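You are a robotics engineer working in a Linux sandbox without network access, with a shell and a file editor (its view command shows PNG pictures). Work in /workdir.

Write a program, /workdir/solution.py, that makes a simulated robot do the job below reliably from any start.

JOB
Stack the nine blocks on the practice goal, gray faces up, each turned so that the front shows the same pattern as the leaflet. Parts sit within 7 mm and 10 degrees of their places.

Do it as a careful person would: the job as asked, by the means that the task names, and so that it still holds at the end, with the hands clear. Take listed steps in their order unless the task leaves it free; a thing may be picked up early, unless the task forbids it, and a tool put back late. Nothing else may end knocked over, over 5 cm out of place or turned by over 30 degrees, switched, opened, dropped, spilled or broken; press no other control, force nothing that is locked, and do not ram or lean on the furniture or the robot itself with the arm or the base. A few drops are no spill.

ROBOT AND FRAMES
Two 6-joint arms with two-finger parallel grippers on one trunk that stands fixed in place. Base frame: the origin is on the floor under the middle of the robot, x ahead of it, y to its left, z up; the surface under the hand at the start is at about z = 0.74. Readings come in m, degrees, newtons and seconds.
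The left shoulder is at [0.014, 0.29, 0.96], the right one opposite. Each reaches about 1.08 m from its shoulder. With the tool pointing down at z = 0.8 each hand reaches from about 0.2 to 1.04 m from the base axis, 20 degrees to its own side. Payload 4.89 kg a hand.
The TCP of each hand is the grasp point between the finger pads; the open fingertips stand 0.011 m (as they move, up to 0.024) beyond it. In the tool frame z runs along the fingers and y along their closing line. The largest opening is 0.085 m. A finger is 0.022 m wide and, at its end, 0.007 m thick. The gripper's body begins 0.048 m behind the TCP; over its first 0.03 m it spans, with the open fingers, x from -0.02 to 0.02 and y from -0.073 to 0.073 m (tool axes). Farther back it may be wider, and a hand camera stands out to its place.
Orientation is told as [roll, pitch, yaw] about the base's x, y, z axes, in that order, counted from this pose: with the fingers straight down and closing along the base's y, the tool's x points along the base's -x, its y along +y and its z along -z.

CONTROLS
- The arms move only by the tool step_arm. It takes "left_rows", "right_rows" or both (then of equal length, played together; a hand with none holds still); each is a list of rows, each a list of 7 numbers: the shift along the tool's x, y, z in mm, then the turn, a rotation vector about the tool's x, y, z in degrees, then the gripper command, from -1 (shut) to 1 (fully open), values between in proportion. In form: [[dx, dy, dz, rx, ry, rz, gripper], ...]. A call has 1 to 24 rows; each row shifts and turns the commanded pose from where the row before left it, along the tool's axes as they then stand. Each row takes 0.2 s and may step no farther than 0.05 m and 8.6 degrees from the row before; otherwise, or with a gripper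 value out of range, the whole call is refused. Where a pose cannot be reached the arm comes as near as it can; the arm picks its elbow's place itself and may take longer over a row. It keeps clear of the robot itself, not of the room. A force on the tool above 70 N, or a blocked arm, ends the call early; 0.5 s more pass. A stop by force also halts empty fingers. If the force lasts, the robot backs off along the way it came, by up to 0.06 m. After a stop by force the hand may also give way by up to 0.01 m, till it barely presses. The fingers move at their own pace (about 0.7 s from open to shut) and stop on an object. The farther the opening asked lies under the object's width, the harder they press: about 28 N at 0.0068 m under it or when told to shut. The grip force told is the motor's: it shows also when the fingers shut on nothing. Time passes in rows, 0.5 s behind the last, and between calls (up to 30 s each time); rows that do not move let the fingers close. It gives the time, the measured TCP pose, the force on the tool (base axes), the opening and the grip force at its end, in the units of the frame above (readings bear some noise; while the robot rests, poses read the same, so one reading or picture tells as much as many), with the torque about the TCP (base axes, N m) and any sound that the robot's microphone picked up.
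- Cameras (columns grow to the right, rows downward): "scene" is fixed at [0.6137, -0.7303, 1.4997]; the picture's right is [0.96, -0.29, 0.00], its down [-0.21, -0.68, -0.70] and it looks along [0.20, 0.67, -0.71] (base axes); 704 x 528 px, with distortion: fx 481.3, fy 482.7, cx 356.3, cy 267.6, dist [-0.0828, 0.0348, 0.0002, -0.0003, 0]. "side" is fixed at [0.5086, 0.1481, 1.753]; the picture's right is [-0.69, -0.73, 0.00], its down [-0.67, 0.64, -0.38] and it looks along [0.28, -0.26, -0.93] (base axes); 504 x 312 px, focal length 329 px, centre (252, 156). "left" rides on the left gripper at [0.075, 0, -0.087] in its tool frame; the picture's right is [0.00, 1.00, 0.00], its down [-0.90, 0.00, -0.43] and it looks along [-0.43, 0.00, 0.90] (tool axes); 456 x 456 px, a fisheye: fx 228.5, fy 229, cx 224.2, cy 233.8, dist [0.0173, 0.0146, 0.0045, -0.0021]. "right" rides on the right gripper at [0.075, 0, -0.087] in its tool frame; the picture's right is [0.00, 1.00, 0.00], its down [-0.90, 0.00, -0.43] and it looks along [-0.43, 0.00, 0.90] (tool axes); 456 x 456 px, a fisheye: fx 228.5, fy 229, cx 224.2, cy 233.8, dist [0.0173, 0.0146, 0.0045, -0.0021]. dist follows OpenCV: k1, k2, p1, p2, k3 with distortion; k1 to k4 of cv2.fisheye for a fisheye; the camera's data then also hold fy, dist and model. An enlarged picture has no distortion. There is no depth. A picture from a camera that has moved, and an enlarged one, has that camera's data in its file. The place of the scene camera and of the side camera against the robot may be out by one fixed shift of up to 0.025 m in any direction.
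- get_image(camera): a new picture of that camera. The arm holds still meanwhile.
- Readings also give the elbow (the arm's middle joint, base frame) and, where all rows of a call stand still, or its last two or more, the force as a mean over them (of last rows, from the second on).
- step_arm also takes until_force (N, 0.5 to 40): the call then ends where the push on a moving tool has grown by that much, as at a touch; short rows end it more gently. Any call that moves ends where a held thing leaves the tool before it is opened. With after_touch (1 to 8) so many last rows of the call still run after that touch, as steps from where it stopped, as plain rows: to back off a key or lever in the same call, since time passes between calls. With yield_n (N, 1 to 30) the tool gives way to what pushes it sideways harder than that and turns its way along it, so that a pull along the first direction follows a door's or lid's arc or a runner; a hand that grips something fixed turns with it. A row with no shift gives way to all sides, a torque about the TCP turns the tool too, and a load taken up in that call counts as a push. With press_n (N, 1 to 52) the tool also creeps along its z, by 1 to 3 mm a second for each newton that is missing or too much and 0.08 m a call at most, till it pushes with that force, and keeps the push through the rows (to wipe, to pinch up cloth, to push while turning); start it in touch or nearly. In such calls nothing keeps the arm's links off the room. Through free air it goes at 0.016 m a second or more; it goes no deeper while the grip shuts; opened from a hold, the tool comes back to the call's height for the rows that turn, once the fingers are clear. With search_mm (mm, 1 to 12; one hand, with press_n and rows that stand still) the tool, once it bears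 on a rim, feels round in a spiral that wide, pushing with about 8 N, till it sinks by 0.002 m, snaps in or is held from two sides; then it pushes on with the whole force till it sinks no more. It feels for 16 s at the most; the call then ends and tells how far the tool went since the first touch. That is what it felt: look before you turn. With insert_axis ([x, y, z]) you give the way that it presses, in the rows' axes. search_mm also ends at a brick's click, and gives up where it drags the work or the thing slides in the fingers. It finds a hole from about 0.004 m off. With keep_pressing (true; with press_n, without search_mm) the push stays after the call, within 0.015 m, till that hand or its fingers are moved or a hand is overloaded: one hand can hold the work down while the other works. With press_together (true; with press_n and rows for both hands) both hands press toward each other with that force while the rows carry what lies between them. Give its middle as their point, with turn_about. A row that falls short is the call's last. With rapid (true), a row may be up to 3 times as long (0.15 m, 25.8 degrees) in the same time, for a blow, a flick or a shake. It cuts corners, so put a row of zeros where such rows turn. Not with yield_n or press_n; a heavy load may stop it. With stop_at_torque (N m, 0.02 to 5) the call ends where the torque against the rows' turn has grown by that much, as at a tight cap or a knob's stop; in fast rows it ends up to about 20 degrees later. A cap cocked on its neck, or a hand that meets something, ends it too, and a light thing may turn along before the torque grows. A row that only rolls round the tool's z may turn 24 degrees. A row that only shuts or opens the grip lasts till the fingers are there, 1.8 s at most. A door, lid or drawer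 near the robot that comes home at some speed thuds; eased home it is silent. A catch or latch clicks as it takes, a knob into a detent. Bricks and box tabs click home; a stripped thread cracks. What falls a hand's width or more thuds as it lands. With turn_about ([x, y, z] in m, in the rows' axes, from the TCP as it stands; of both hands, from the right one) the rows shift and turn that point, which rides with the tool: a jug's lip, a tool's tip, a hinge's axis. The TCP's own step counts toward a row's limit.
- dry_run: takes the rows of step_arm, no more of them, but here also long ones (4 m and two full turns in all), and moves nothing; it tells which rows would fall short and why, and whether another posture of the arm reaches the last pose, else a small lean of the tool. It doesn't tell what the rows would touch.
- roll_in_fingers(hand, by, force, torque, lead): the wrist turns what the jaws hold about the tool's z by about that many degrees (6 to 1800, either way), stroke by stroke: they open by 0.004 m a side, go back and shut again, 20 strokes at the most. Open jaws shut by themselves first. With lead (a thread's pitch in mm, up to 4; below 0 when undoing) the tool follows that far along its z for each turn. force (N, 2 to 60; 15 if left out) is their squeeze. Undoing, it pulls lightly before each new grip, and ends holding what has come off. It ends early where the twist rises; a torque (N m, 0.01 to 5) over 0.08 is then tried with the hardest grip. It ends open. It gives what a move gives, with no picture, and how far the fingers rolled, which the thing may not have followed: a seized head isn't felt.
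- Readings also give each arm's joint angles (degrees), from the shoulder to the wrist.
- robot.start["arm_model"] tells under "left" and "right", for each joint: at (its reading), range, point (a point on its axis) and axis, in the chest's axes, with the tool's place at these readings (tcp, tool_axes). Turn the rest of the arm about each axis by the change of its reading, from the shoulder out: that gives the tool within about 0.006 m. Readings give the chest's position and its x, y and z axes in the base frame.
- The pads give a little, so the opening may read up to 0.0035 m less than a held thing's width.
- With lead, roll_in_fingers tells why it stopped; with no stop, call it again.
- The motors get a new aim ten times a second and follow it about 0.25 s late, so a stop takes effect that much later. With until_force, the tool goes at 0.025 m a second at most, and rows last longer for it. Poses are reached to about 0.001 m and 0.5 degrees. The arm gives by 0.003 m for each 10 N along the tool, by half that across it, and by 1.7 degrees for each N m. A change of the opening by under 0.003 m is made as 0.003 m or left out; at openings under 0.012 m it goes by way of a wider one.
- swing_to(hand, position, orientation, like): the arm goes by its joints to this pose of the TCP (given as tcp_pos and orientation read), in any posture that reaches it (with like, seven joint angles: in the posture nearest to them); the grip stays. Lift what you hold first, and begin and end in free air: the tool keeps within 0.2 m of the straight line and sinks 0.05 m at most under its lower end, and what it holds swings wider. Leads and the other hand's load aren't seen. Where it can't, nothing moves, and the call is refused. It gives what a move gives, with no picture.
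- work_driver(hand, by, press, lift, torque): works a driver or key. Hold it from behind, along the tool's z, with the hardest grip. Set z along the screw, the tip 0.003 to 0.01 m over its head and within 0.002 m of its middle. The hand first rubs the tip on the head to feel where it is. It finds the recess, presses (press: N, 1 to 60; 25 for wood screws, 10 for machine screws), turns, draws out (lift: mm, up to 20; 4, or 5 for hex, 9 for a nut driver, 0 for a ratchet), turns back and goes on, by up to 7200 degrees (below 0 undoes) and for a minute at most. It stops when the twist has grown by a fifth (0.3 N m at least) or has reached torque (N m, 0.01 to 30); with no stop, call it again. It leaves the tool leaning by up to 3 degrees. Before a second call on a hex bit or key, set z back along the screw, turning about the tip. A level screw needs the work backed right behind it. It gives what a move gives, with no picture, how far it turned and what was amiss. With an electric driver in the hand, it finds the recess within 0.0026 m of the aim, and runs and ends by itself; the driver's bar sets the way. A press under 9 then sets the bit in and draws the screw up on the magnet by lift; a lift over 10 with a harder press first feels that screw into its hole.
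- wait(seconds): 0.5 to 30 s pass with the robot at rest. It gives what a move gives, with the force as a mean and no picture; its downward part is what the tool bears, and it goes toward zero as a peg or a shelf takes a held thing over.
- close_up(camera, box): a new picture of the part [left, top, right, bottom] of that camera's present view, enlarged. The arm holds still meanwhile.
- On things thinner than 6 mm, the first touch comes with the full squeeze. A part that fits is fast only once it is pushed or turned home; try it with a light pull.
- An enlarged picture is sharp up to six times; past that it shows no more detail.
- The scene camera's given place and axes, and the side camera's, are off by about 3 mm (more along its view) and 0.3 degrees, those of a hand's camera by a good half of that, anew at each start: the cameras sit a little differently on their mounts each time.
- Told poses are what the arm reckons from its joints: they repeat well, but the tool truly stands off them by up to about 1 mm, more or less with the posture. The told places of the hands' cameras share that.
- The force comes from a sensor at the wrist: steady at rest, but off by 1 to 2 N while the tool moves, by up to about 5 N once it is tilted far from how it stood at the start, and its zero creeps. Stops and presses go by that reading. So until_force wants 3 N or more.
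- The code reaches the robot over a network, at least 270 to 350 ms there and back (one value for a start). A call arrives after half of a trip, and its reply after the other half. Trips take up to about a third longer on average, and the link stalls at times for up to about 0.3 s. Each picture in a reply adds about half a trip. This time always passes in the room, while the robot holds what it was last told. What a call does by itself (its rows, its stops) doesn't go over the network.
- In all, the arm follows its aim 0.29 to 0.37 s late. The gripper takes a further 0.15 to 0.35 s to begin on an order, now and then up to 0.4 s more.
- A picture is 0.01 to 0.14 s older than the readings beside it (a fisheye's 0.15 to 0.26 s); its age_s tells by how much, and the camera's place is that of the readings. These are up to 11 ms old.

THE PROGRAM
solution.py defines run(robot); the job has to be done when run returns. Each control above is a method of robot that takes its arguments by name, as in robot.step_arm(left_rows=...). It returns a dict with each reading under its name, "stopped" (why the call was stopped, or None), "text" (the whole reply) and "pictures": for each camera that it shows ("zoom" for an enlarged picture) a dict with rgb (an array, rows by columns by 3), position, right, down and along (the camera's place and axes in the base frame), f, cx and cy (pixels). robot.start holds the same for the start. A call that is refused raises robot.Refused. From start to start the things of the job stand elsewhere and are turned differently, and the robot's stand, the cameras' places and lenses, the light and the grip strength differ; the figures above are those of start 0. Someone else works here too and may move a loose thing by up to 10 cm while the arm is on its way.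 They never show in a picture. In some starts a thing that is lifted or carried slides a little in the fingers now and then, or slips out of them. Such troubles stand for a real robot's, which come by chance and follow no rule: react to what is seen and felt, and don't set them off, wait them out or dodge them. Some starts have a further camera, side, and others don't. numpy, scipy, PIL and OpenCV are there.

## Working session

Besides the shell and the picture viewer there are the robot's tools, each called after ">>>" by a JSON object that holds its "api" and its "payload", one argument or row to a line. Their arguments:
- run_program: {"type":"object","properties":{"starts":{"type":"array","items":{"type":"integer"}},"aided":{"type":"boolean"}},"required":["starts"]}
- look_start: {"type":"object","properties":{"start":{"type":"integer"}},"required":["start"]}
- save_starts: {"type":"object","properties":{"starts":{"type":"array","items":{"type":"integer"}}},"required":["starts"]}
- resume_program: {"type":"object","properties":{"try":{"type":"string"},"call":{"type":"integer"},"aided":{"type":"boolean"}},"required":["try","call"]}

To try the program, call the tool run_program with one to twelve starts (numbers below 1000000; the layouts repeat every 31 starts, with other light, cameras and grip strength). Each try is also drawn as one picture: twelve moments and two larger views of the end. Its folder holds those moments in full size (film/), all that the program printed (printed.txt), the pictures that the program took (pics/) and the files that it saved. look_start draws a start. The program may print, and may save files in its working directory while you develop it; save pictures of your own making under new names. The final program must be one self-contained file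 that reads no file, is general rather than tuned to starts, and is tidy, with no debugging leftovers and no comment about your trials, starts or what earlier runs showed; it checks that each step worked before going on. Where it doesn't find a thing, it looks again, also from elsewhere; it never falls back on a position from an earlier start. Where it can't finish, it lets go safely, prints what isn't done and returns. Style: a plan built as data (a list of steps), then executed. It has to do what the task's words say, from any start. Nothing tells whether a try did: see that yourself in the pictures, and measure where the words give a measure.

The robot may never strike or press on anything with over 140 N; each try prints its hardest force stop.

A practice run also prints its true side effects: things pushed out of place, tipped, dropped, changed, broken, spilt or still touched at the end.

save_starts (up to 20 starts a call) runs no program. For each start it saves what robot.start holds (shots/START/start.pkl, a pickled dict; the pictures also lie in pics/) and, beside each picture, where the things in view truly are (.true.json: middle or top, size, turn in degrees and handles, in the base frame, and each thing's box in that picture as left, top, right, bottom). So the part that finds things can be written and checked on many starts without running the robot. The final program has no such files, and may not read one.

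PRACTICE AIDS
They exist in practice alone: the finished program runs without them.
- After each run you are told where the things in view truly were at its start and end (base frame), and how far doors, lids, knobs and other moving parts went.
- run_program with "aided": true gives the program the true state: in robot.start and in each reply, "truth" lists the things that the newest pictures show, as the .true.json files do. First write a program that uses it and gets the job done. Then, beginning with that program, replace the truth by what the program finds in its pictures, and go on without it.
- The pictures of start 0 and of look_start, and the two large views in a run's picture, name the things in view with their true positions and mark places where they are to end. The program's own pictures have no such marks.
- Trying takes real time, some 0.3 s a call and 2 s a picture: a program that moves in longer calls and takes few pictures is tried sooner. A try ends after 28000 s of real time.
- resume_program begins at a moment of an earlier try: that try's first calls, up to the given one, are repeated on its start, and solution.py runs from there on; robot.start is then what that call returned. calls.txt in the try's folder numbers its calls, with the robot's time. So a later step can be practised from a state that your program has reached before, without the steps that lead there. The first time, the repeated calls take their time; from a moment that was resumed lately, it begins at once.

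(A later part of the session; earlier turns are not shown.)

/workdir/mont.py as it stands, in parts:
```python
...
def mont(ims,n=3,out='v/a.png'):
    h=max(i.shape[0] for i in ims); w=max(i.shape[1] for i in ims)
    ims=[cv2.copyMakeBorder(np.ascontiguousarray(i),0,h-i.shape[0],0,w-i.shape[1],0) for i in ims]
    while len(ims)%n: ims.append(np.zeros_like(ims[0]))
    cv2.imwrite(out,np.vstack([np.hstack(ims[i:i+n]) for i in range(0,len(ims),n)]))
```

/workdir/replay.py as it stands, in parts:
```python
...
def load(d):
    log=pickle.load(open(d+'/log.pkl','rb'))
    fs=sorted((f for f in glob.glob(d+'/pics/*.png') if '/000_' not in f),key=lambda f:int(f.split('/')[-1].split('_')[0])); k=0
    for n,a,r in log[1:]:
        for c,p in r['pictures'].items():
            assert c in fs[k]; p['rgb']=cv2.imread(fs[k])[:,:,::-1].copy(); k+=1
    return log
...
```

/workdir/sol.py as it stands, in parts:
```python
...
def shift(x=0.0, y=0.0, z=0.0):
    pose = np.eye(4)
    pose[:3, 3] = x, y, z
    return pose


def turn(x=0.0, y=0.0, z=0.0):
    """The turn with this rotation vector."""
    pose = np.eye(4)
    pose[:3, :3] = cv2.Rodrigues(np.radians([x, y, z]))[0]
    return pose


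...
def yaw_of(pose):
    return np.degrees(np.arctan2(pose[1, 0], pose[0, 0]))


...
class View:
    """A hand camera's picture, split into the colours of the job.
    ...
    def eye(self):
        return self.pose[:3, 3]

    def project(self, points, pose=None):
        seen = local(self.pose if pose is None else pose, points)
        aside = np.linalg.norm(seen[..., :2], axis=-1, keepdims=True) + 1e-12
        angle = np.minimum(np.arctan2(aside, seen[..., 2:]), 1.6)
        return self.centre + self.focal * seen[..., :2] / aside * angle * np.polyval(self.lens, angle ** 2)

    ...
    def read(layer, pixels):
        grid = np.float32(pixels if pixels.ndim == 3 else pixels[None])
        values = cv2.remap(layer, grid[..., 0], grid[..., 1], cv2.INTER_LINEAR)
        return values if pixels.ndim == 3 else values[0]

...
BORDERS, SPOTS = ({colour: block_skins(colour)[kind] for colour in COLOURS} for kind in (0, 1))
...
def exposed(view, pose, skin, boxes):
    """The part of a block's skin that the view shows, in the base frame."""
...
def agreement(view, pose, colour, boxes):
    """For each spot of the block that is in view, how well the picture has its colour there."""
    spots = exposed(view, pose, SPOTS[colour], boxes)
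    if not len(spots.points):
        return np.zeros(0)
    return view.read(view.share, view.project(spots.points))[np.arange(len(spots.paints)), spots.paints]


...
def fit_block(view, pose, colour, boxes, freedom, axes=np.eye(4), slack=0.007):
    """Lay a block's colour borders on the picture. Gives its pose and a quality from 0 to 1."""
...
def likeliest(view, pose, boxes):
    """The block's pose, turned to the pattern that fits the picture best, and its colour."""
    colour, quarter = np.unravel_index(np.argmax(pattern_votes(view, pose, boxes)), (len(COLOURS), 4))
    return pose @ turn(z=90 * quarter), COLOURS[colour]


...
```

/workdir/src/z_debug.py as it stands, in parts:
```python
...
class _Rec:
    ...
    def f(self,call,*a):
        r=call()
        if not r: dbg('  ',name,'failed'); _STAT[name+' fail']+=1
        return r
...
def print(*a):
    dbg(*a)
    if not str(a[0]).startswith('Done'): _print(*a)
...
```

```bash
cd /workdir && cat src/e_job.py src/z_debug.py replay.py
```

```text
# ------------------------------------------------------------------ the job

SHUT = 0.0
TOUCH_FORCE = 5.0
MOVES_PER_STEP = 24

# Where a hand looks over its side of the table: x, y outward, height, forward lean, turn outward.
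LOOKOUTS = [(0.74, 0.28, 0.24, 15, 0), (0.70, 0.08, 0.24, 15, 0), (0.88, 0.22, 0.24, 10, -60),
            (0.80, 0.42, 0.24, 15, 40), (0.62, 0.25, 0.18, 30, -20)]


class Job:
    def __init__(self, robot):
        self.robot = robot
        self.arms = [Arm(robot, hand) for hand in HANDS]
        self.world = World()
        self.first_views = []
        self.carried = None             # the Move under way, while its block is in the hand

    # ---- looking and travelling

    def picture(self, arm):
        picture = self.robot.get_image(camera=arm.hand)["pictures"][arm.hand]
        view = View(picture, arm.hand, arm.tool, arm.opening)
        view.pose = view.told_pose @ arm.mount
        return view

    def look(self, arm):
        view = self.picture(arm)
        self.world.update(view, len(STACK))
        return view

    def travel(self, arm, end, opening, by_way_of=None):
        """Go to a pose by the lowest way that is clear. Tells whether the tool got there."""
        if end[1, 3] * arm.side < 0.25:
            for other in self.arms:
                if other is not arm and not self.park(other):
                    return False
        boxes, grasp = self.world.boxes(), self.carried.grasp if self.carried else None
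        width = EDGE if self.carried else max(opening, arm.opening)
        needed = min(0.012, *(arm.clearance(pose, width, boxes, grasp) - 0.002 for pose in (arm.aim, end)))
        last = end if by_way_of is None else by_way_of
        for height in np.arange(min(arm.aim[2, 3], last[2, 3]), TABLE_Z + 0.4, 0.02):
            raised = [shift(z=max(0, height - pose[2, 3])) @ pose for pose in (arm.aim, last)]
            raised.append(shift(z=max(0, end[2, 3] - raised[1][2, 3])) @ raised[1])
            poses = arm.path([arm.within_reach(pose) for pose in raised if distance(pose, end) > 0.001] + [end])
            if all(arm.spare_reach(pose) > -0.004 and arm.clearance(pose, width, boxes, grasp) > needed
                   for pose in poses):
                return arm.follow(poses, opening)
        return False

    def park(self, arm):
        return distance(arm.aim, arm.rest) < 0.01 or self.travel(arm, arm.rest, FULL_OPENING)

    def lookouts(self):
        """Take the hands to their lookouts in turn, and give each one that has arrived."""
        for (x, y, height, lean, outward), arm in itertools.product(LOOKOUTS, self.arms):
            pose = shift(x, y * arm.side, TABLE_Z + height) @ turn(z=outward * arm.side) @ turn(y=-lean) @ TOOL_DOWN
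            if self.travel(arm, arm.within_reach(pose), FULL_OPENING):
                yield arm

    def all_known(self):
        return sum(block.certain for block in self.world.blocks) >= len(STACK)

    def search(self):
        """Look from place after place until all the blocks and their patterns are known."""
        if not self.all_known():
            for arm in self.lookouts():
                self.look(arm)
                if self.all_known():
                    break

    # ---- moving one block

    def pick(self, move):
        """Take the block up. Gives up, leaving it where it is, unless it lies as the move expects."""
        block, arm, grasp, _ = move
        if not self.travel(arm, shift(z=HOVER) @ block.pose @ grasp, PICK_OPENING):
            self.look(arm)
            return False
        if not self.still_there(arm, block, 0.012, 12):
            return False
        tool = block.pose @ grasp
        above = shift(z=HOVER) @ tool
        if not np.isfinite(access_cost(arm, tool, self.world.boxes(block), spare=0)):
            return False
        descent = arm.path([shift(z=0.048) @ tool]) + arm.line(shift(z=0.048) @ tool, tool, 0.005)
        if arm.follow(descent, PICK_OPENING, until_force=TOUCH_FORCE) and self.still_there(arm, block, 0.005, 8):
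            arm.grip(SHUT)
            if self.holds(arm):
                self.world.blocks.remove(block)
                self.carried = move._replace(grasp=inverse(block.pose) @ arm.tool)
                arm.follow(arm.line(arm.aim, above, 0.02), SHUT)
                return True
            arm.grip(PICK_OPENING)
        arm.follow(arm.path([above]), PICK_OPENING)
        self.look(arm)
        return False

    def still_there(self, arm, block, most_shift, most_turn):
        pose, colour = block.pose, block.colour
        if self.look(arm) is not block.last_view and block in self.world.blocks:
            self.world.blocks.remove(block)
        return (block in self.world.blocks and block.colour == colour
                and distance(pose, block.pose) < most_shift and angle_between(pose, block.pose) < most_turn)

    @staticmethod
    def holds(arm):
        return abs(arm.opening - EDGE) < 0.005

    def measure_grasp(self):
        """See how the block now sits between the fingers, and check the things round it."""
        block, arm, grasp, _ = self.carried
        view = self.picture(arm)
        in_tool = inverse(grasp)
        column = np.argmax(np.abs(in_tool[1, :3]))
        squared = swing(in_tool[:3, column] * np.sign(in_tool[1, column]), (0, 1, 0)) @ in_tool
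        in_tool = placed(squared, in_tool[:3, 3] * (1, 0, 1))
        fits = []
        for x, z, angle in itertools.product((0, -0.008, 0.008), (0, 0.008, 0.016), (0, -15, 15)):
            guess = view.tool @ placed(turn(y=angle) @ in_tool, in_tool[:3, 3] + (x, 0, z))
            fits.append(fit_block(view, guess, block.colour, [], HELD, view.tool))
            if fits[-1][1] > 0.85:
                break
        pose, quality = max(fits, key=lambda fit: fit[1])
        if quality < 0.5:
            pose = view.tool @ in_tool
        self.carried = self.carried._replace(grasp=inverse(pose) @ view.tool)
        self.world.update(view, len(STACK) - 1, [Box(pose, np.full(3, HALF + 0.002))])

    def kept_apart(self, pose, gap):
        """The block's pose, shifted if need be to leave this gap to blocks at its level."""
        for other in self.world.blocks:
            offset = local(pose, other.pose[:3, 3])
            axis = np.argmax(np.abs(offset))
            lacking = gap - box_distance(other.box, apply(pose, CUBE_POINTS)).min()
            if lacking > 0 and abs(other.pose[2, 3] - pose[2, 3]) < HALF:
                pose = shift(*-np.sign(offset[axis]) * lacking * pose[:3, axis]) @ pose
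        return pose

    def set_down(self, target):
        """Carry the block to the target, lower it until it touches, and let go."""
        block, arm, grasp, _ = self.carried
        above = shift(z=HOVER) @ self.kept_apart(target, 0.006) @ grasp
        way = np.linspace(above[:3, 3], arm.aim[:3, 3], 40)
        way[:, 2] = GOAL_Z
        beside_goal = next((point for point in way if box_distance(self.world.plate, point) > 0.055), way[-1])
        low = placed(above, np.r_[beside_goal[:2], min(above[2, 3], arm.aim[2, 3])])
        if not self.holds(arm) or not self.travel(arm, above, SHUT, low):
            return False
        for rise, gap in ((0.012, 0.006), (0.005, 0.0012)):
            if not self.holds(arm):
                return False
            self.measure_grasp()
            tool = self.kept_apart(target, gap) @ self.carried.grasp
            if not np.isfinite(access_cost(arm, tool, self.world.boxes(), spare=-0.004)):
                return False
            corners = [placed(tool, np.r_[tool[:2, 3], arm.aim[2, 3]]), shift(z=rise) @ tool]
            if not arm.follow(arm.path(corners), SHUT, until_force=TOUCH_FORCE):
                return False
        arm.follow(arm.line(arm.aim, shift(z=-0.004) @ tool, 0.0015), SHUT, until_force=TOUCH_FORCE - 1)
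        if not self.holds(arm):
            return False
        block.put(placed(target, np.r_[(arm.tool @ inverse(self.carried.grasp))[:2, 3], target[2, 3]]))
        self.world.blocks.append(block)
        self.let_go(arm)
        return True

    def let_go(self, arm):
        self.carried = None
        for _ in range(3):
            arm.grip(PICK_OPENING)
            if arm.opening > PICK_OPENING - 0.005:
                break
        arm.follow(arm.line(arm.aim, shift(z=HOVER) @ arm.aim, 0.02), PICK_OPENING)

    def set_aside(self):
        """Put the carried block on the nearest spot of the table that suits the way it is held."""
        _, arm, grasp, _ = self.carried
        boxes = self.world.boxes()
        costs = [(access_cost(arm, pose @ grasp, boxes) + distance(pose, arm.aim), pose)
                 for pose in table_poses(self.world) if (pose @ grasp)[2, 2] < -0.7]
        cost, pose = min(costs, key=lambda entry: entry[0], default=(np.inf, None))
        return np.isfinite(cost) and self.set_down(pose)

    def transfer(self, move):
        """Make the move, and bring the model in line with whatever came of it."""
        if not self.pick(move):
            return
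        arm = move.arm
        for attempt in range(5):
            if self.set_down(move.target) if attempt < 2 else self.set_aside():
                self.still_there(arm, move.block, 0.01, 10)
                return
            if not self.holds(arm):
                print(f"A {move.block.colour} block slipped out of the {arm.hand} hand.")
                self.carried = None
                self.robot.wait(seconds=1.0)
                arm.follow(arm.path([arm.within_reach(shift(z=HOVER) @ arm.aim)]), PICK_OPENING)
                self.look(arm)
                return
            rise = np.clip((move.target @ move.grasp)[2, 3] + HOVER - arm.aim[2, 3], 0, HOVER)
            arm.follow(arm.path([shift(z=rise) @ arm.aim]), SHUT)
        raise CannotFinish("a block could not be set down")

    def next_move(self, slots):
        """The move that brings these slots nearer to being filled, or None once they are."""
        world = self.world
        settled = [block for block in map(world.block_in, STACK) if block]
        wanted = next((slot for slot in slots if not world.block_in(slot)), None)
        strays = [block for block in world.blocks if block not in settled and world.in_the_way(block)]
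        if strays:
            for block in strays:
                strays += [upper for upper in world.load_on(block) if upper not in strays]
            move = None
            if len(strays) == 1 and wanted and strays[0].certain and strays[0].colour == wanted.colour:
                move = choose_move(world, self.arms, strays, world.slot_pose(wanted))
            move = move or choose_move(world, self.arms, [block for block in strays if not world.load_on(block)])
        elif wanted:
            loose = [block for block in world.blocks if block not in settled and not world.load_on(block)]
            fitting = [block for block in loose if block.certain and block.colour == wanted.colour]
            move = choose_move(world, self.arms, fitting, world.slot_pose(wanted))
            crowding = [block for block in loose if any(0 < distance(block.pose, b.pose) < 0.1 for b in world.blocks)]
            move = move or choose_move(world, self.arms, crowding)
        else:
            return None
        if move is None:
            raise CannotFinish("the block that has to be moved next can't be found or reached")
        return move

    # ---- the steps of the plan

    def survey(self):
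        """Find the goal and the leaflet."""
        for arm in self.lookouts():
            self.first_views.append(self.picture(arm))
            if len(self.first_views) >= len(self.arms):
                self.world.goal, self.world.leaflet = find_goal(self.first_views), find_leaflet(self.first_views)
                if self.world.goal is not None and self.world.leaflet:
                    return
        if self.world.goal is None:
            raise CannotFinish("the practice goal was not found")

    def calibrate(self):
        """Look at the goal with each hand turned both ways, to fix its place and the cameras' mounts."""
        world, views = self.world, self.first_views
        for arm, (outward, yaw) in itertools.product(self.arms, ((0.05, -90), (0.10, 90))):
            pose = world.goal @ shift(-0.02, outward * arm.side, 0.12) @ turn(z=yaw * arm.side) @ TOOL_DOWN
            if self.travel(arm, arm.within_reach(pose), FULL_OPENING):
                views.append(self.picture(arm))
        world.goal, mounts, met = fit_goal(views, world.goal, [])
        for arm in self.arms:
            if sum(count > 40 for count, view in zip(met, views) if view.hand == arm.hand) < 2:
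                raise CannotFinish(f"the {arm.hand} camera does not show the goal's squares")
            arm.mount = mounts[arm.hand]
        for view in views:
            view.pose = view.told_pose @ mounts[view.hand]
            world.update(view, 0)

    def fill(self, slot):
        """Move blocks until this slot, and every one before it, is seen to be filled rightly."""
        for _ in range(MOVES_PER_STEP):
            self.search()
            move = self.next_move(STACK[:STACK.index(slot) + 1])
            if move is None:
                return
            self.transfer(move)
        raise CannotFinish("a block would not come to rest in its place")

    def inspect(self):
        """Compare the stack's front with the leaflet's pattern, and mend what differs."""
        world = self.world
        arm = max(self.arms, key=lambda a: a.side * world.goal[1, 3])
        for outward in (0.0, 0.03, -0.03, 0.015):
            pose = world.goal @ shift(-0.14, outward * arm.side, 0.16) @ turn(y=-42) @ TOOL_DOWN
            self.travel(arm, pose, FULL_OPENING)
            view = self.look(arm)
            if all(block and block.last_view is view for block in map(world.block_in, STACK)):
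                return
            self.fill(STACK[-1])
        raise CannotFinish("the stack's front could not be confirmed")

    def withdraw(self):
        """Put down whatever is held, and take both hands clear."""
        if self.carried and not self.set_aside():
            arm = self.carried.arm
            lowest = placed(arm.aim, np.r_[arm.aim[:2, 3], TABLE_Z + HALF])
            arm.follow(arm.line(arm.aim, lowest), SHUT, until_force=TOUCH_FORCE)
            self.let_go(arm)
        if not all([self.park(arm) for arm in self.arms]):
            raise CannotFinish("a hand did not get back to its resting place")


Step = namedtuple("Step", "title action arguments")
PLAN = [
    Step("find the goal and the leaflet", Job.survey, ()),
    Step("measure the goal and find the blocks", Job.calibrate, ()),
    *(Step(f"row {slot.level + 1}, place {slot.across:+.1f}: {slot.colour} triangle {slot.front}", Job.fill, (slot,))
      for slot in STACK),
    Step("check the front against the leaflet's pattern", Job.inspect, ()),
    Step("take the hands clear", Job.withdraw, ()),
]


def run(robot):
    job = Job(robot)
    for index, step in enumerate(PLAN):
        try:
            step.action(job, *step.arguments)
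        except (CannotFinish, robot.Refused) as reason:
            print(f"Stopped: {reason}.")
            for left_over in PLAN[index:-1]:
                print(f"Not done: {left_over.title}")
            try:
                job.withdraw()
            except (CannotFinish, robot.Refused) as reason:
                print(f"Not done: {PLAN[-1].title} ({reason})")
            return
        print(f"Done: {step.title}")


# ==== development harness ====
import pickle, time, traceback
np.set_printoptions(precision=1, suppress=True, linewidth=220)
_LOG=[]; _TXT=[]; _T=[0.0]
def dbg(*a): _TXT.append(f"[{len(_LOG)-1} {_T[0]:.0f}s] "+" ".join(map(str,a)))
def fmt(p): return f"({p[0,3]*1000:.1f},{p[1,3]*1000:.1f},{p[2,3]*1000:.1f} yaw {yaw_of(p):.1f} tilt {np.degrees(np.arccos(np.clip(abs(p[2,2]),0,1))):.1f})"
class _Rec:
    def __init__(s,r): s._r=r; s.start=r.start; s.Refused=r.Refused; _LOG.append(('start',{},r.start))
    def __getattr__(s,n):
        f=getattr(s._r,n)
        def g(**k):
            r=f(**k); _LOG.append((n,k,r)); _T[0]=r.get('time_s',_T[0])
            if n=='step_arm':
                h='left' if 'left_rows' in k else 'right'
                extra=[(a,b) for a,b in r.items() if a not in s.start and 'allow' not in a and 'mean' not in a and a!='truth' and not a.startswith('stopped')]
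                if r['stopped'] or extra: dbg('   ',(r['stopped'] or '').replace('the force on the tool changed by as much as was asked','touch').split('; the commanded')[0][:120],r[h+'_tcp_pos'],r[h+'_width'],r[h+'_wrist_force'],extra or '')
            return r
        return g
def _wrap(cls,name,after):
    f=getattr(cls,name)
    def g(self,*a,**k):
        return after(self,lambda:f(self,*a,**k),*a)
    setattr(cls,name,g)
def _transfer(self,call,m):
    dbg('MOVE',m.block.colour,fmt(m.block.pose),m.arm.hand,'tool',fmt(m.block.pose@m.grasp@TOOL_DOWN)[-22:],'->',fmt(m.target),fmt(m.target@m.grasp@TOOL_DOWN)[-22:]); _STAT['moves']+=1
    r=call()
    if m.block in self.world.blocks: dbg('  result',(m.block.pose-m.target)[:3,3]*1000,round(angle_between(m.block.pose,m.target),1))
    return r
def _grasp(self,call):
    g=inverse(self.carried.grasp); n=len(_Q); r=call(); h=inverse(self.carried.grasp)
    q=[x for x,fr in _Q[n:] if fr is HELD]
    if distance(g,h)>0.002 or angle_between(g,h)>2.5: _STAT['slides']+=1
    dbg('  grasp',h[:3,3]*1000,'change',(h-g)[:3,3]*1000,round(angle_between(g,h),1),'q',round(float(max(q)),2),len(q)); return r
def _update(self,call,view,*a):
    old=list(self.blocks); r=call()
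    for b in old:
        if b not in self.blocks: dbg('  - gone',b.colour,fmt(b.pose)); _STAT['gone']+=1
    for b in self.blocks:
        if b not in old: dbg('  + new',b.colour,fmt(b.pose),b.certain)
    return r
def _travel(self,call,arm,end,*a):
    r=call()
    if not r: dbg('  travel failed',arm.hand,fmt(arm.aim),fmt(end)); _STAT['travelfail']+=1
    return r
def _say(name):
    def f(self,call,*a):
        r=call()
        if not r: dbg('  ',name,'failed'); _STAT[name+' fail']+=1
        return r
    return f
def _init(self,call,*a): _JOB.append(self); return call()
import collections
_STAT=collections.Counter(); _JOB=[]; _Q=[]
_fit=fit_block
def fit_block(view,pose,colour,boxes,freedom,*a,**k):
    r=_fit(view,pose,colour,boxes,freedom,*a,**k); _Q.append((r[1],freedom)); return r
_wrap(Job,'transfer',_transfer); _wrap(Job,'measure_grasp',_grasp); _wrap(World,'update',_update); _wrap(Job,'travel',_travel); _wrap(Job,'__init__',_init)
for _n in ('pick','set_down','still_there'): _wrap(Job,_n,_say(_n))
_run=run; _print=print
def print(*a):
    dbg(*a)
    if not str(a[0]).startswith('Done'): _print(*a)
def run(robot):
    t0=time.process_time()
    try: _run(_Rec(robot))
    except Exception: _print(traceback.format_exc())
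    finally:
        j=_JOB[-1]; w=j.world
        if w.goal is not None:
            dbg('goal',fmt(w.goal),[np.r_[a.mount[:3,3]*1000] for a in j.arms],w.leaflet and fmt(w.leaflet.pose))
            for b in w.blocks: dbg('final',b.colour,fmt(b.pose))
            _print('goal',fmt(w.goal),dict(_STAT),'cpu',round(time.process_time()-t0))
        if not getattr(robot,'replay',False):
            open('dbg.txt','w').write("\n".join(_TXT)+"\n")
            pickle.dump([(n,k,{**r,'pictures':{c:{a:b for a,b in p.items() if a!='rgb'} for c,p in r['pictures'].items()}}) for n,k,r in _LOG],open('log.pkl','wb'))
import pickle, glob, cv2, sys, numpy as np
def load(d):
    log=pickle.load(open(d+'/log.pkl','rb'))
    fs=sorted((f for f in glob.glob(d+'/pics/*.png') if '/000_' not in f),key=lambda f:int(f.split('/')[-1].split('_')[0])); k=0
    for n,a,r in log[1:]:
        for c,p in r['pictures'].items():
            assert c in fs[k]; p['rgb']=cv2.imread(fs[k])[:,:,::-1].copy(); k+=1
    return log
class End(BaseException): pass
class Replay:
    replay=True
    class Refused(Exception): pass
    def __init__(s,d,upto=10**9): s.log=load(d); s.start=s.log[0][2]; s.i=0; s.upto=upto
    def __getattr__(s,n):
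        def f(**k):
            s.i+=1
            if s.i>=len(s.log) or s.i>s.upto or s.log[s.i][0]!=n or set(k)!=set(s.log[s.i][1]): raise End(f'replay ends at {s.i}')
            return s.log[s.i][2]
        return f
def replay(d,upto=10**9):
    import solution as S
    S._LOG.clear(); S._TXT.clear(); S._STAT.clear(); r=Replay(d,upto)
    try: S.run(r)
    except End as e: print(e)
    return S,S._JOB[-1],r
def sheet(d,a=0,b=10**9,size=228,n=8,out='v/a.png'):
    from mont import mont
    ims=[cv2.putText(cv2.resize(p['rgb'],(size,size),interpolation=cv2.INTER_AREA)[::-1,::-1,::-1].copy(),f'{i}{c[0]}',(0,size-6),0,0.5,(255,255,255)) for i,(_,_,r) in enumerate(load(d)) if a<=i<=b and i for c,p in r['pictures'].items()]
    mont(ims,min(n,len(ims)),out)
if __name__=='__main__':
    S,j,r=replay(sys.argv[1]); print("\n".join(S._TXT))
```

```bash
cd /workdir && head -130 runs/008_start11/dbg.txt | cut -c1-200
```

```text
head: cannot open 'runs/008_start11/dbg.txt' for reading: No such file or directory
```

```bash
cd /workdir && ls runs/008_start11 runs/008_start8 runs/007_start0; cat runs/008_start11/printed.txt; ls runs/008_start11/pics | wc -l; ls -la runs/008_start*/*.pkl runs/008_start*/*.txt
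```

```text
runs/007_start0:
calls.txt
film
film.png
pics
printed.txt
solution.py

runs/008_start11:
calls.txt
film
film.png
pics
printed.txt
solution.py

runs/008_start8:
calls.txt
film
film.png
pics
printed.txt
solution.py
Stopped: a block would not come to rest in its place.
Not done: row 2, place +0.5: pink triangle upper left
Not done: row 3, place -0.5: pink triangle lower right
Not done: row 3, place +0.5: pink triangle lower left
Not done: row 4, place +0.0: black triangle upper left
Not done: check the front against the leaflet's pattern
goal (865.0,0.2,770.0 yaw -0.1 tilt 0.0) {'moves': 30, 'gone': 1, 'still_there fail': 25, 'pick fail': 25, 'slides': 5} cpu 48
216
-rw-r--r-- 1 agent agent 4862 Jan  1  1970 runs/008_start11/calls.txt
-rw-r--r-- 1 agent agent  455 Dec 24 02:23 runs/008_start11/printed.txt
-rw-r--r-- 1 agent agent 5101 Jan  1  1970 runs/008_start18/calls.txt
-rw-r--r-- 1 agent agent  272 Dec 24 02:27 runs/008_start18/printed.txt
-rw-r--r-- 1 agent agent 3943 Jan  1  1970 runs/008_start3/calls.txt
-rw-r--r-- 1 agent agent  233 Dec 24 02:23 runs/008_start3/printed.txt
-rw-r--r-- 1 agent agent 4140 Jan  1  1970 runs/008_start8/calls.txt
-rw-r--r-- 1 agent agent  116 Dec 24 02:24 runs/008_start8/printed.txtls: cannot access 'runs/008_start*/*.pkl': No such file or directory
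```

```bash
cd /workdir && ls -la runs/006_start32 runs/005_start0 runs/004_start0 runs/003_start0 runs/008_start11; du -sh runs/*; head -30 runs/008_start11/calls.txt; ls runs/008_start11/pics | head; cat runs/008_start11/pics/$(ls runs/008_start11/pics | grep json | tail -1); cat explore3.py
```

```text
runs/003_start0:
total 5700
drwxr-xr-x  4 agent agent    4096 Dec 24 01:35 .
drwxr-xr-x 20 agent agent    4096 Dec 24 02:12 ..
-rw-r--r--  1 agent agent     232 Jan  1  1970 calls.txt
drwxr-xr-x  2 agent agent    4096 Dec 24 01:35 film
-rw-r--r--  1 agent agent  913576 Jan  1  1970 film.png
-rw-r--r--  1 agent agent 4878854 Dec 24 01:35 log.pkl
drwxr-xr-x  2 agent agent    4096 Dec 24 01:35 pics
-rw-r--r--  1 agent agent   11393 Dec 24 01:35 printed.txt
-rw-r--r--  1 agent agent    1603 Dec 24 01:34 solution.py

runs/004_start0:
total 14472
drwxr-xr-x  4 agent agent     4096 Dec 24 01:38 .
drwxr-xr-x 20 agent agent     4096 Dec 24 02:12 ..
-rw-r--r--  1 agent agent      775 Jan  1  1970 calls.txt
drwxr-xr-x  2 agent agent     4096 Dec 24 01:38 film
-rw-r--r--  1 agent agent  1095813 Jan  1  1970 film.png
-rw-r--r--  1 agent agent 13692015 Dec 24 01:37 log.pkl
drwxr-xr-x  2 agent agent     4096 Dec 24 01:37 pics
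-rw-r--r--  1 agent agent     1531 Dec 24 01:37 printed.txt
-rw-r--r--  1 agent agent     2454 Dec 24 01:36 solution.py

runs/005_start0:
total 11124
drwxr-xr-x  4 agent agent     4096 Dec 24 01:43 .
drwxr-xr-x 20 agent agent     4096 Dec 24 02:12 ..
-rw-r--r--  1 agent agent     1058 Jan  1  1970 calls.txt
drwxr-xr-x  2 agent agent     4096 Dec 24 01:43 film
-rw-r--r--  1 agent agent  1209361 Jan  1  1970 film.png
-rw-r--r--  1 agent agent 10143753 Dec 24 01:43 log.pkl
drwxr-xr-x  2 agent agent     4096 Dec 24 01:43 pics
-rw-r--r--  1 agent agent     4360 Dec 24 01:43 printed.txt
-rw-r--r--  1 agent agent     3062 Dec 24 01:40 solution.py

runs/006_start32:
total 7408
drwxr-xr-x  4 agent agent    4096 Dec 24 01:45 .
drwxr-xr-x 20 agent agent    4096 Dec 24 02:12 ..
-rw-r--r--  1 agent agent     294 Jan  1  1970 calls.txt
drwxr-xr-x  2 agent agent    4096 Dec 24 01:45 film
-rw-r--r--  1 agent agent  927355 Jan  1  1970 film.png
-rw-r--r--  1 agent agent 6628085 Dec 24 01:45 log.pkl
drwxr-xr-x  2 agent agent    4096 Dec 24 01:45 pics
-rw-r--r--  1 agent agent       0 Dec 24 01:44 printed.txt
-rw-r--r--  1 agent agent    1883 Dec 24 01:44 solution.py

runs/008_start11:
total 1224
drwxr-xr-x  4 agent agent    4096 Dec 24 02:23 .
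drwxr-xr-x 20 agent agent    4096 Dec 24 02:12 ..
-rw-r--r--  1 agent agent    4862 Jan  1  1970 calls.txt
drwxr-xr-x  2 agent agent    4096 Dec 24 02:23 film
-rw-r--r--  1 agent agent 1154167 Jan  1  1970 film.png
drwxr-xr-x  2 agent agent   12288 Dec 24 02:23 pics
-rw-r--r--  1 agent agent     455 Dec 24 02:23 printed.txt
-rw-r--r--  1 agent agent   59324 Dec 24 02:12 solution.py
12M	runs/003_start0
24M	runs/004_start0
20M	runs/005_start0
13M	runs/006_start32
13M	runs/006_start33
14M	runs/006_start34
13M	runs/006_start35
13M	runs/006_start38
13M	runs/006_start39
12M	runs/006_start40
13M	runs/006_start42
13M	runs/006_start49
13M	runs/006_start56
27M	runs/007_start0
29M	runs/008_start11
29M	runs/008_start18
23M	runs/008_start3
23M	runs/008_start8
1 1.7 s step_arm
2 2.0 s get_image
3 4.2 s step_arm
4 4.4 s get_image
5 9.3 s step_arm
6 12.8 s step_arm
7 13.1 s get_image
8 19.1 s step_arm
9 19.3 s get_image
10 23.3 s step_arm
11 27.2 s step_arm
12 27.5 s get_image
13 33.5 s step_arm
14 33.8 s get_image
15 40.8 s step_arm
16 44.4 s step_arm
17 44.7 s get_image
18 47.0 s step_arm
19 47.3 s get_image
20 51.8 s step_arm
21 52.0 s get_image
22 55.0 s step_arm
23 56.7 s step_arm
24 60.5 s step_arm
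25 60.8 s get_image
26 65.1 s step_arm
27 65.4 s get_image
28 67.6 s step_arm
29 70.0 s step_arm
30 71.5 s step_arm
000_left.json
000_left.png
000_right.json
000_right.png
000_scene.json
000_scene.png
000_side.json
000_side.png
002_left.json
002_left.png
{"position": [0.8034, 0.3252, 0.8988], "right": [-0.0906, 0.9959, -0.0068], "down": [0.757, 0.0733, 0.6493], "along": [0.6471, 0.0537, -0.7605], "f": 228.5, "cx": 224.2, "cy": 233.8, "fy": 229.0, "dist": [0.0173, 0.0146, 0.0045, -0.0021], "model": "fisheye", "age_s": 0.231}import numpy as np, cv2, pickle
from scipy.spatial.transform import Rotation as Rot
R0=np.diag([-1.,1,-1])
def rot(rpy): return Rot.from_euler('xyz',rpy,degrees=True).as_matrix()@R0
def rows_to(p,R,q,S,g,step=0.04,turn=8.0):
    rv=Rot.from_matrix(R.T@S).as_rotvec(degrees=True)
    n=int(max(1,np.ceil(np.linalg.norm(q-p)/step),np.ceil(np.linalg.norm(rv)/turn)))
    out=[]
    for i in range(n):
        Ri=R@Rot.from_rotvec(rv*i/n,degrees=True).as_matrix()
        out.append([*map(float,Ri.T@(q-p)/n*1000),*map(float,rv/n),g])
    return out
def run(robot):
    st=robot.start; log=[]
    def go(h,q,rpy,g=1):
        nonlocal st
        r=rows_to(np.array(st[h+'_tcp_pos']),rot(st[h+'_orientation']),np.array(q),rot(rpy),g)
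        st=robot.step_arm(**{h+'_rows':r}); print(st['stopped'],st[h+'_tcp_pos'],st[h+'_orientation'],st[h+'_width'],st[h+'_finger_force'],st[h+'_wrist_force']); log.append(st)
    def pic(c,box=None):
        r=robot.get_image(camera=c) if box is None else robot.close_up(camera=c,box=box)
        log.append(r)
    def raw(h,rows,**k):
        nonlocal st
        st=robot.step_arm(**{h+'_rows':rows},**k); log.append(st)
        print('raw',st['time_s'],st['stopped'],st[h+'_tcp_pos'],st[h+'_orientation'],st[h+'_width'],st[h+'_finger_force'],st[h+'_wrist_force'],[ (k,st[k]) for k in st if k not in robot.start and 'allow' not in k])
    for i in range(3): raw('right',[[0,0,0,0,0,0,1]])
    for i in range(5): raw('right',[[10,0,0,0,0,0,1]])
    for i in range(4): raw('right',[[-0.5,0,0,0,0,0,1]])
    for q,o in [([0.8,-0.1,0.9],[0,0,0]),([0.8,-0.05,0.92],[0,0,90]),([0.78,-0.1,0.85],[0,-25,0]),([0.8,-0.15,0.92],[0,0,-90]),([0.78,-0.22,0.87],[0,0,0]),([0.8,-0.15,0.87],[0,-20,80])]:
        go('right',q,o); pic('right')
    go('right',[0.754,-0.425,0.87],[0,0,41],0.6)
    raw('right',[[0,0,10,0,0,0,0.6]]*10,until_force=6)
    raw('right',[[0,0,0,0,0,0,-1]])
    raw('right',[[0,0,-20,0,0,0,-1]])
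    raw('right',[[0,0,5,0,0,0,-1]]*3+[[0,0,1,0,0,0,-1]]*12,until_force=4)
    raw('right',[[0,0,0,0,0,0,-1]]*2)
    raw('right',[[0,0,-20,0,0,0,-1]])
    raw('right',[[0,0,5,0,0,0,-1]]*7,until_force=4)
    raw('right',[[0,0,-20,0,0,0,-1]]*4)
    go('right',[0.62,-0.22,1.12],[0,0,0],-1)
    go('left',[0.62,0.1,1.0],[0,0,-90])
    go('left',[0.62,0.0,1.08],[0,-50,-90]); pic('left'); pic('left',[110,170,340,400])
    go('right',[0.62,-0.22,1.0],[0,0,0],-1); pic('left',[110,150,340,380])
    go('right',[0.62,-0.22,1.0],[0,0,90],-1); pic('left',[110,150,340,380])
    go('right',[0.62,-0.18,1.12],[0,-40,90],-1); pic('left',[110,170,340,400])
    go('right',[0.754,-0.425,0.872],[0,0,41],-1)
    go('right',[0.754,-0.425,0.771],[0,0,41],-1)
    go('right',[0.754,-0.425,0.771],[0,0,41],0.6)
    go('right',[0.754,-0.425,0.872],[0,0,41],0.6)
    go('right',[0.62,-0.22,1.03],[0,0,90],0.6); pic('left',[110,150,340,380]); pic('right')
    go('right',[0.62,-0.22,1.03],[0,0,90],1); pic('left',[110,150,340,380]); pic('right')
    go('right',[0.62,-0.22,1.03],[0,0,90],-1); pic('right')
    pickle.dump(log,open('log.pkl','wb'))
```

```bash
cd /workdir && sed -i "s/if not getattr(robot,'replay',False):/if getattr(robot,'replay',False) is not True:/" src/z_debug.py && cat mont.py && ls runs/008_start11/pics/*.png | sed 's/.*\///' | tr '\n' ' ' && nproc && free -g
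```

```text
import cv2, numpy as np, sys, glob
def mont(ims,n=3,out='v/a.png'):
    h=max(i.shape[0] for i in ims); w=max(i.shape[1] for i in ims)
    ims=[cv2.copyMakeBorder(np.ascontiguousarray(i),0,h-i.shape[0],0,w-i.shape[1],0) for i in ims]
    while len(ims)%n: ims.append(np.zeros_like(ims[0]))
    cv2.imwrite(out,np.vstack([np.hstack(ims[i:i+n]) for i in range(0,len(ims),n)]))
000_left.png 000_right.png 000_scene.png 000_side.png 002_left.png 004_right.png 008_left.png 011_left.png 015_right.png 018_right.png 022_left.png 025_left.png 027_left.png 033_left.png 035_left.png 042_left.png 046_right.png 049_right.png 054_right.png 056_right.png 063_right.png 065_left.png 068_left.png 074_left.png 077_left.png 083_left.png 087_right.png 089_right.png 094_right.png 097_right.png 102_right.png 106_left.png 108_left.png 113_left.png 115_left.png 121_left.png 123_left.png 126_left.png 128_left.png 130_left.png 132_left.png 134_left.png 137_left.png 139_left.png 141_left.png 143_left.png 146_left.png 148_left.png 149_left.png 151_left.png 153_left.png 154_left.png 157_left.png 159_left.png 161_left.png 163_left.png 165_left.png 167_left.png 170_left.png 172_left.png 173_left.png 175_left.png 177_left.png 179_left.png 182_left.png 184_left.png 185_left.png 187_left.png 189_left.png 191_left.png 194_left.png 196_left.png 198_left.png 200_left.png 202_left.png 203_left.png 205_left.png 208_left.png 210_left.png 212_left.png 214_left.png 216_left.png 218_left.png 221_left.png 222_left.png 224_left.png 226_left.png 228_left.png 230_left.png 233_left.png 235_left.png 237_left.png 239_left.png 241_left.png 243_left.png 245_left.png 246_left.png 249_left.png 251_left.png 253_left.png 255_left.png 257_left.png 259_left.png 261_left.png 263_left.png 266_left.png 268_left.png 270_left.png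 2
               total        used        free      shared  buff/cache   available
Mem:               3           0           3           0           0           3
Swap:              0           0           0
```

View /workdir/runs/008_start11/film.png

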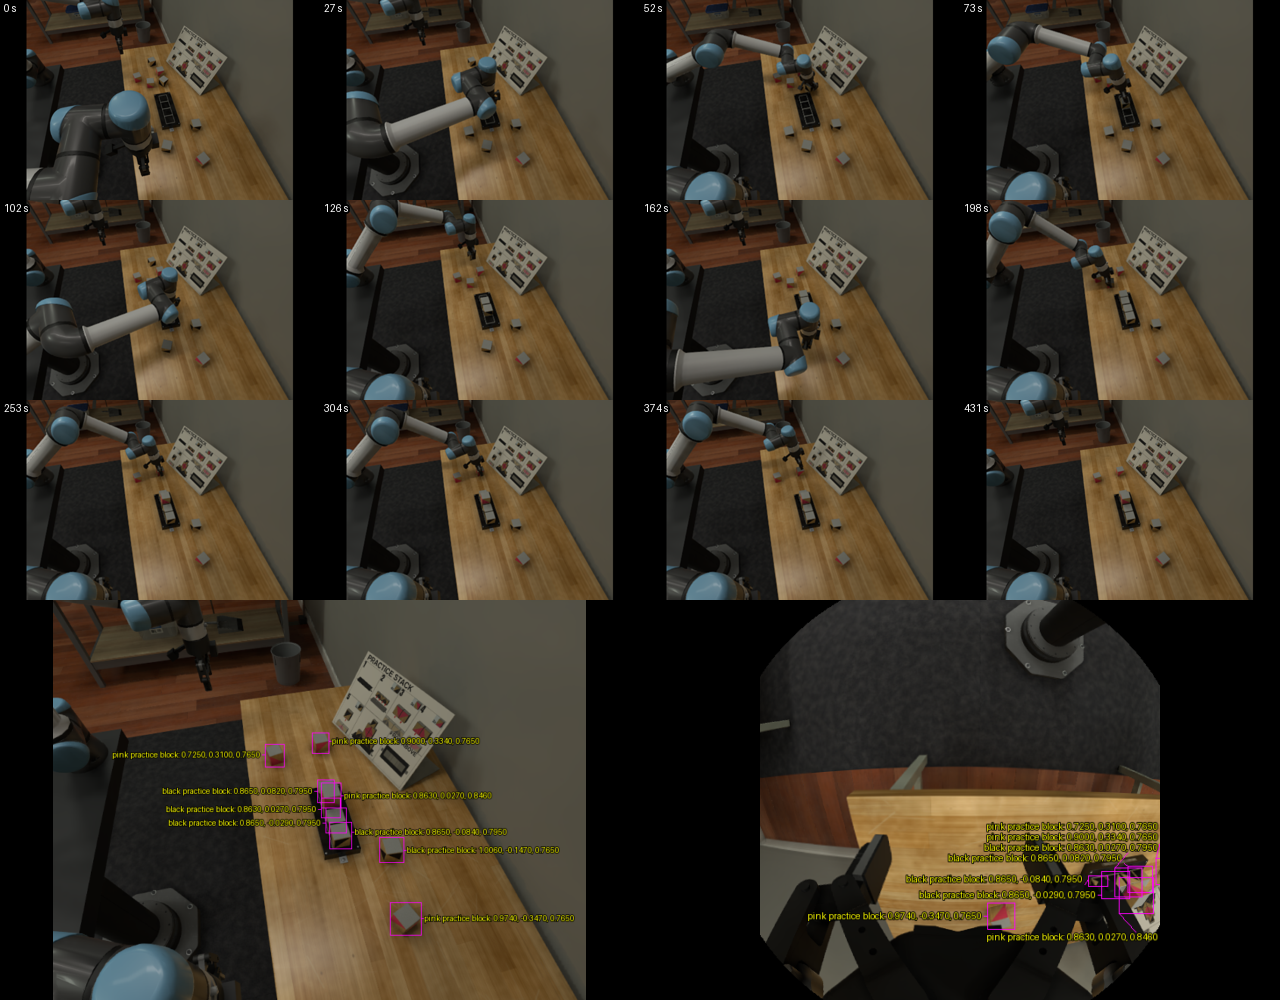

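```bash
cd /workdir && cat > pm.py <<'E'
import sys,glob,cv2
from mont import mont
d=sys.argv[1]; a,b=int(sys.argv[2]),int(sys.argv[3]); size=int(sys.argv[4]) if len(sys.argv)>4 else 456; n=int(sys.argv[5]) if len(sys.argv)>5 else 1400//size
fs=[f for f in sorted(glob.glob(d+'/pics/*.png')) if a<=int(f.split('/')[-1].split('_')[0])<=b]
mont([cv2.putText(cv2.resize(cv2.imread(f),(size,size),interpolation=cv2.INTER_AREA)[::-1,::-1].copy(),f.split('/')[-1][:5],(0,size-6),0,0.5,(255,255,255)) for f in fs],min(n,len(fs)))
E
python3 pm.py runs/008_start11 123 134; for i in 123 126 128 130 132 134; do cat runs/008_start11/pics/${i}_left.json | cut -c1-150; echo; done
```

```text
{"position": [0.8032, 0.327, 0.8985], "right": [-0.0506, 0.9987, -0.0025], "down": [0.7626, 0.0402, 0.6456], "along": [0.6448, 0.0308, -0.7637], "f": 

{"position": [0.8036, 0.3251, 0.8349], "right": [-0.0928, 0.9957, -0.0029], "down": [0.7601, 0.0728, 0.6457], "along": [0.6431, 0.0577, -0.7636], "f":

{"position": [0.8036, 0.3249, 0.8987], "right": [-0.0929, 0.9957, -0.0026], "down": [0.7574, 0.0724, 0.649], "along": [0.6463, 0.0583, -0.7609], "f": 

{"position": [0.8036, 0.3249, 0.8987], "right": [-0.093, 0.9957, -0.0026], "down": [0.7574, 0.0724, 0.649], "along": [0.6464, 0.0583, -0.7608], "f": 2

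{"position": [0.8039, 0.3249, 0.8349], "right": [-0.0927, 0.9957, -0.0029], "down": [0.7572, 0.0725, 0.6491], "along": [0.6465, 0.058, -0.7607], "f": 

{"position": [0.8034, 0.3247, 0.8985], "right": [-0.0929, 0.9957, -0.0031], "down": [0.7573, 0.0726, 0.649], "along": [0.6464, 0.0579, -0.7608], "f": 
```

View /workdir/v/a.png

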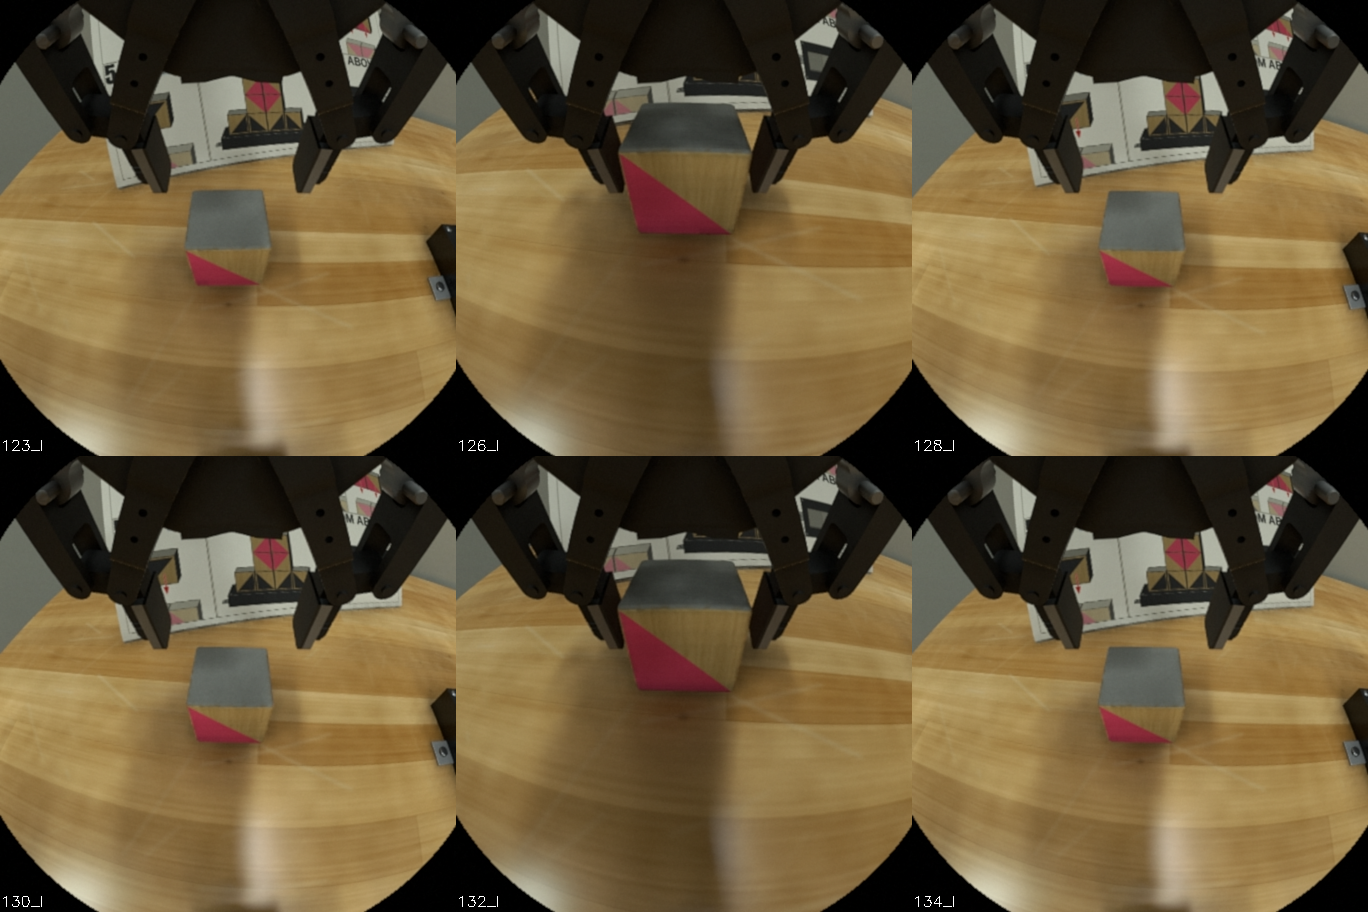

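```bash
cd /workdir && cat > off.py <<'E'
import json,cv2,glob,numpy as np
import sol as S
np.set_printoptions(precision=2,suppress=True,linewidth=200)
def campose(j):
    P=np.eye(4); P[:3]=np.column_stack([j[k] for k in ('right','down','along','position')]); return P
def view(d,n,opening=0.07):
    f=glob.glob(f'{d}/pics/{n:03d}_*.png')[0]; hand=f.split('_')[-1][:-4]
    j=json.load(open(f[:-4]+'.json')); j['rgb']=cv2.imread(f)[:,:,::-1].copy()
    j0=json.load(open(f'start0/pics/000_left.json')); T0=S.shift(0.5513,0.1026,1.0891)@S.TOOL_DOWN
    M=np.linalg.inv(T0)@campose(j0)
    return S.View(j,hand,campose(j)@np.linalg.inv(M),opening),j['rgb']
def seg(v):
    return (v.share@np.array([[0,140,200],[200,200,200],[120,0,255],[255,0,0]])*(0.4+0.6*v.clear[...,None])).clip(0,255).astype(np.uint8)
E
cat > t5.py <<'E'
from off import *
from mont import mont
d='runs/008_start11'; ims=[]
for n in (123,126,132):
    v,rgb=view(d,n)
    p,c=S.likeliest(v,S.shift(0.9,0.334,0.7654)@S.turn(z=5),[])
    p2,q=S.fit_block(v,p,c,[],S.RESTING); print(n,c,p2[:3,3]*1000,S.yaw_of(p2),q,S.agreement(v,p2,c,[]))
    sp=S.exposed(v,p2,S.SPOTS[c],[]); print(v.read(v.signal,v.project(sp.points))[:,0])
    ims+=[seg(v)[::-1,::-1]]
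mont(ims,3)
E
python3 t5.py
```

```text
123 pink [899.25 334.14 765.4 ] -175.17917638921926 0.9142857142857143 [1. 1. 1. 1. 1. 1. 1. 1. 1. 1. 1. 1. 1. 1. 1. 1. 1. 1. 1. 1. 1. 1. 1. 1. 1. 1. 1. 1. 1. 1. 1. 1. 1. 1. 1. 1. 1. 1. 1. 1.]
[0.69 0.7  0.74 0.76 0.71 0.66 0.61 0.61 0.62 0.69 0.72 0.71 0.7  0.68 0.69 0.67 0.77 0.78 0.77 0.75 0.78 0.84 0.88 0.91 0.92 0.88 0.87 0.78 0.85 0.81 0.78 0.76 0.75 0.75 0.78 0.83 0.84 0.86 0.84
 0.84]
126 pink [900.14 334.8  765.36] -175.7076369905336 0.6119402985074627 [1. 1. 1. 1. 1. 1. 1. 1. 1. 1. 1. 1. 1. 1. 1. 1. 1. 1. 1. 1. 1. 1. 1. 1. 1. 1. 1. 1. 1. 1. 1. 1. 1. 1. 1. 1. 1. 1. 1. 1.]
[0.44 0.45 0.48 0.56 0.53 0.47 0.47 0.45 0.41 0.39 0.39 0.39 0.43 0.49 0.48 0.47 0.74 0.72 0.71 0.71 0.75 0.82 0.78 0.77 0.77 0.74 0.75 0.75 0.87 0.79 0.76 0.72 0.72 0.77 0.76 0.73 0.75 0.82 0.88
 0.9 ]
132 pink [900.23 334.65 765.37] -175.90801068423096 0.6119402985074627 [1. 1. 1. 1. 1. 1. 1. 1. 1. 1. 1. 1. 1. 1. 1. 1. 1. 1. 1. 1. 1. 1. 1. 1. 1. 1. 1. 1. 1. 1. 1. 1. 1. 1. 1. 1. 1. 1. 1. 1.]
[0.45 0.45 0.47 0.54 0.52 0.48 0.45 0.43 0.4  0.38 0.39 0.4  0.43 0.48 0.47 0.47 0.73 0.73 0.72 0.73 0.77 0.82 0.8  0.77 0.77 0.75 0.75 0.74 0.88 0.79 0.75 0.72 0.73 0.78 0.75 0.73 0.75 0.83 0.89
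 0.91]
```

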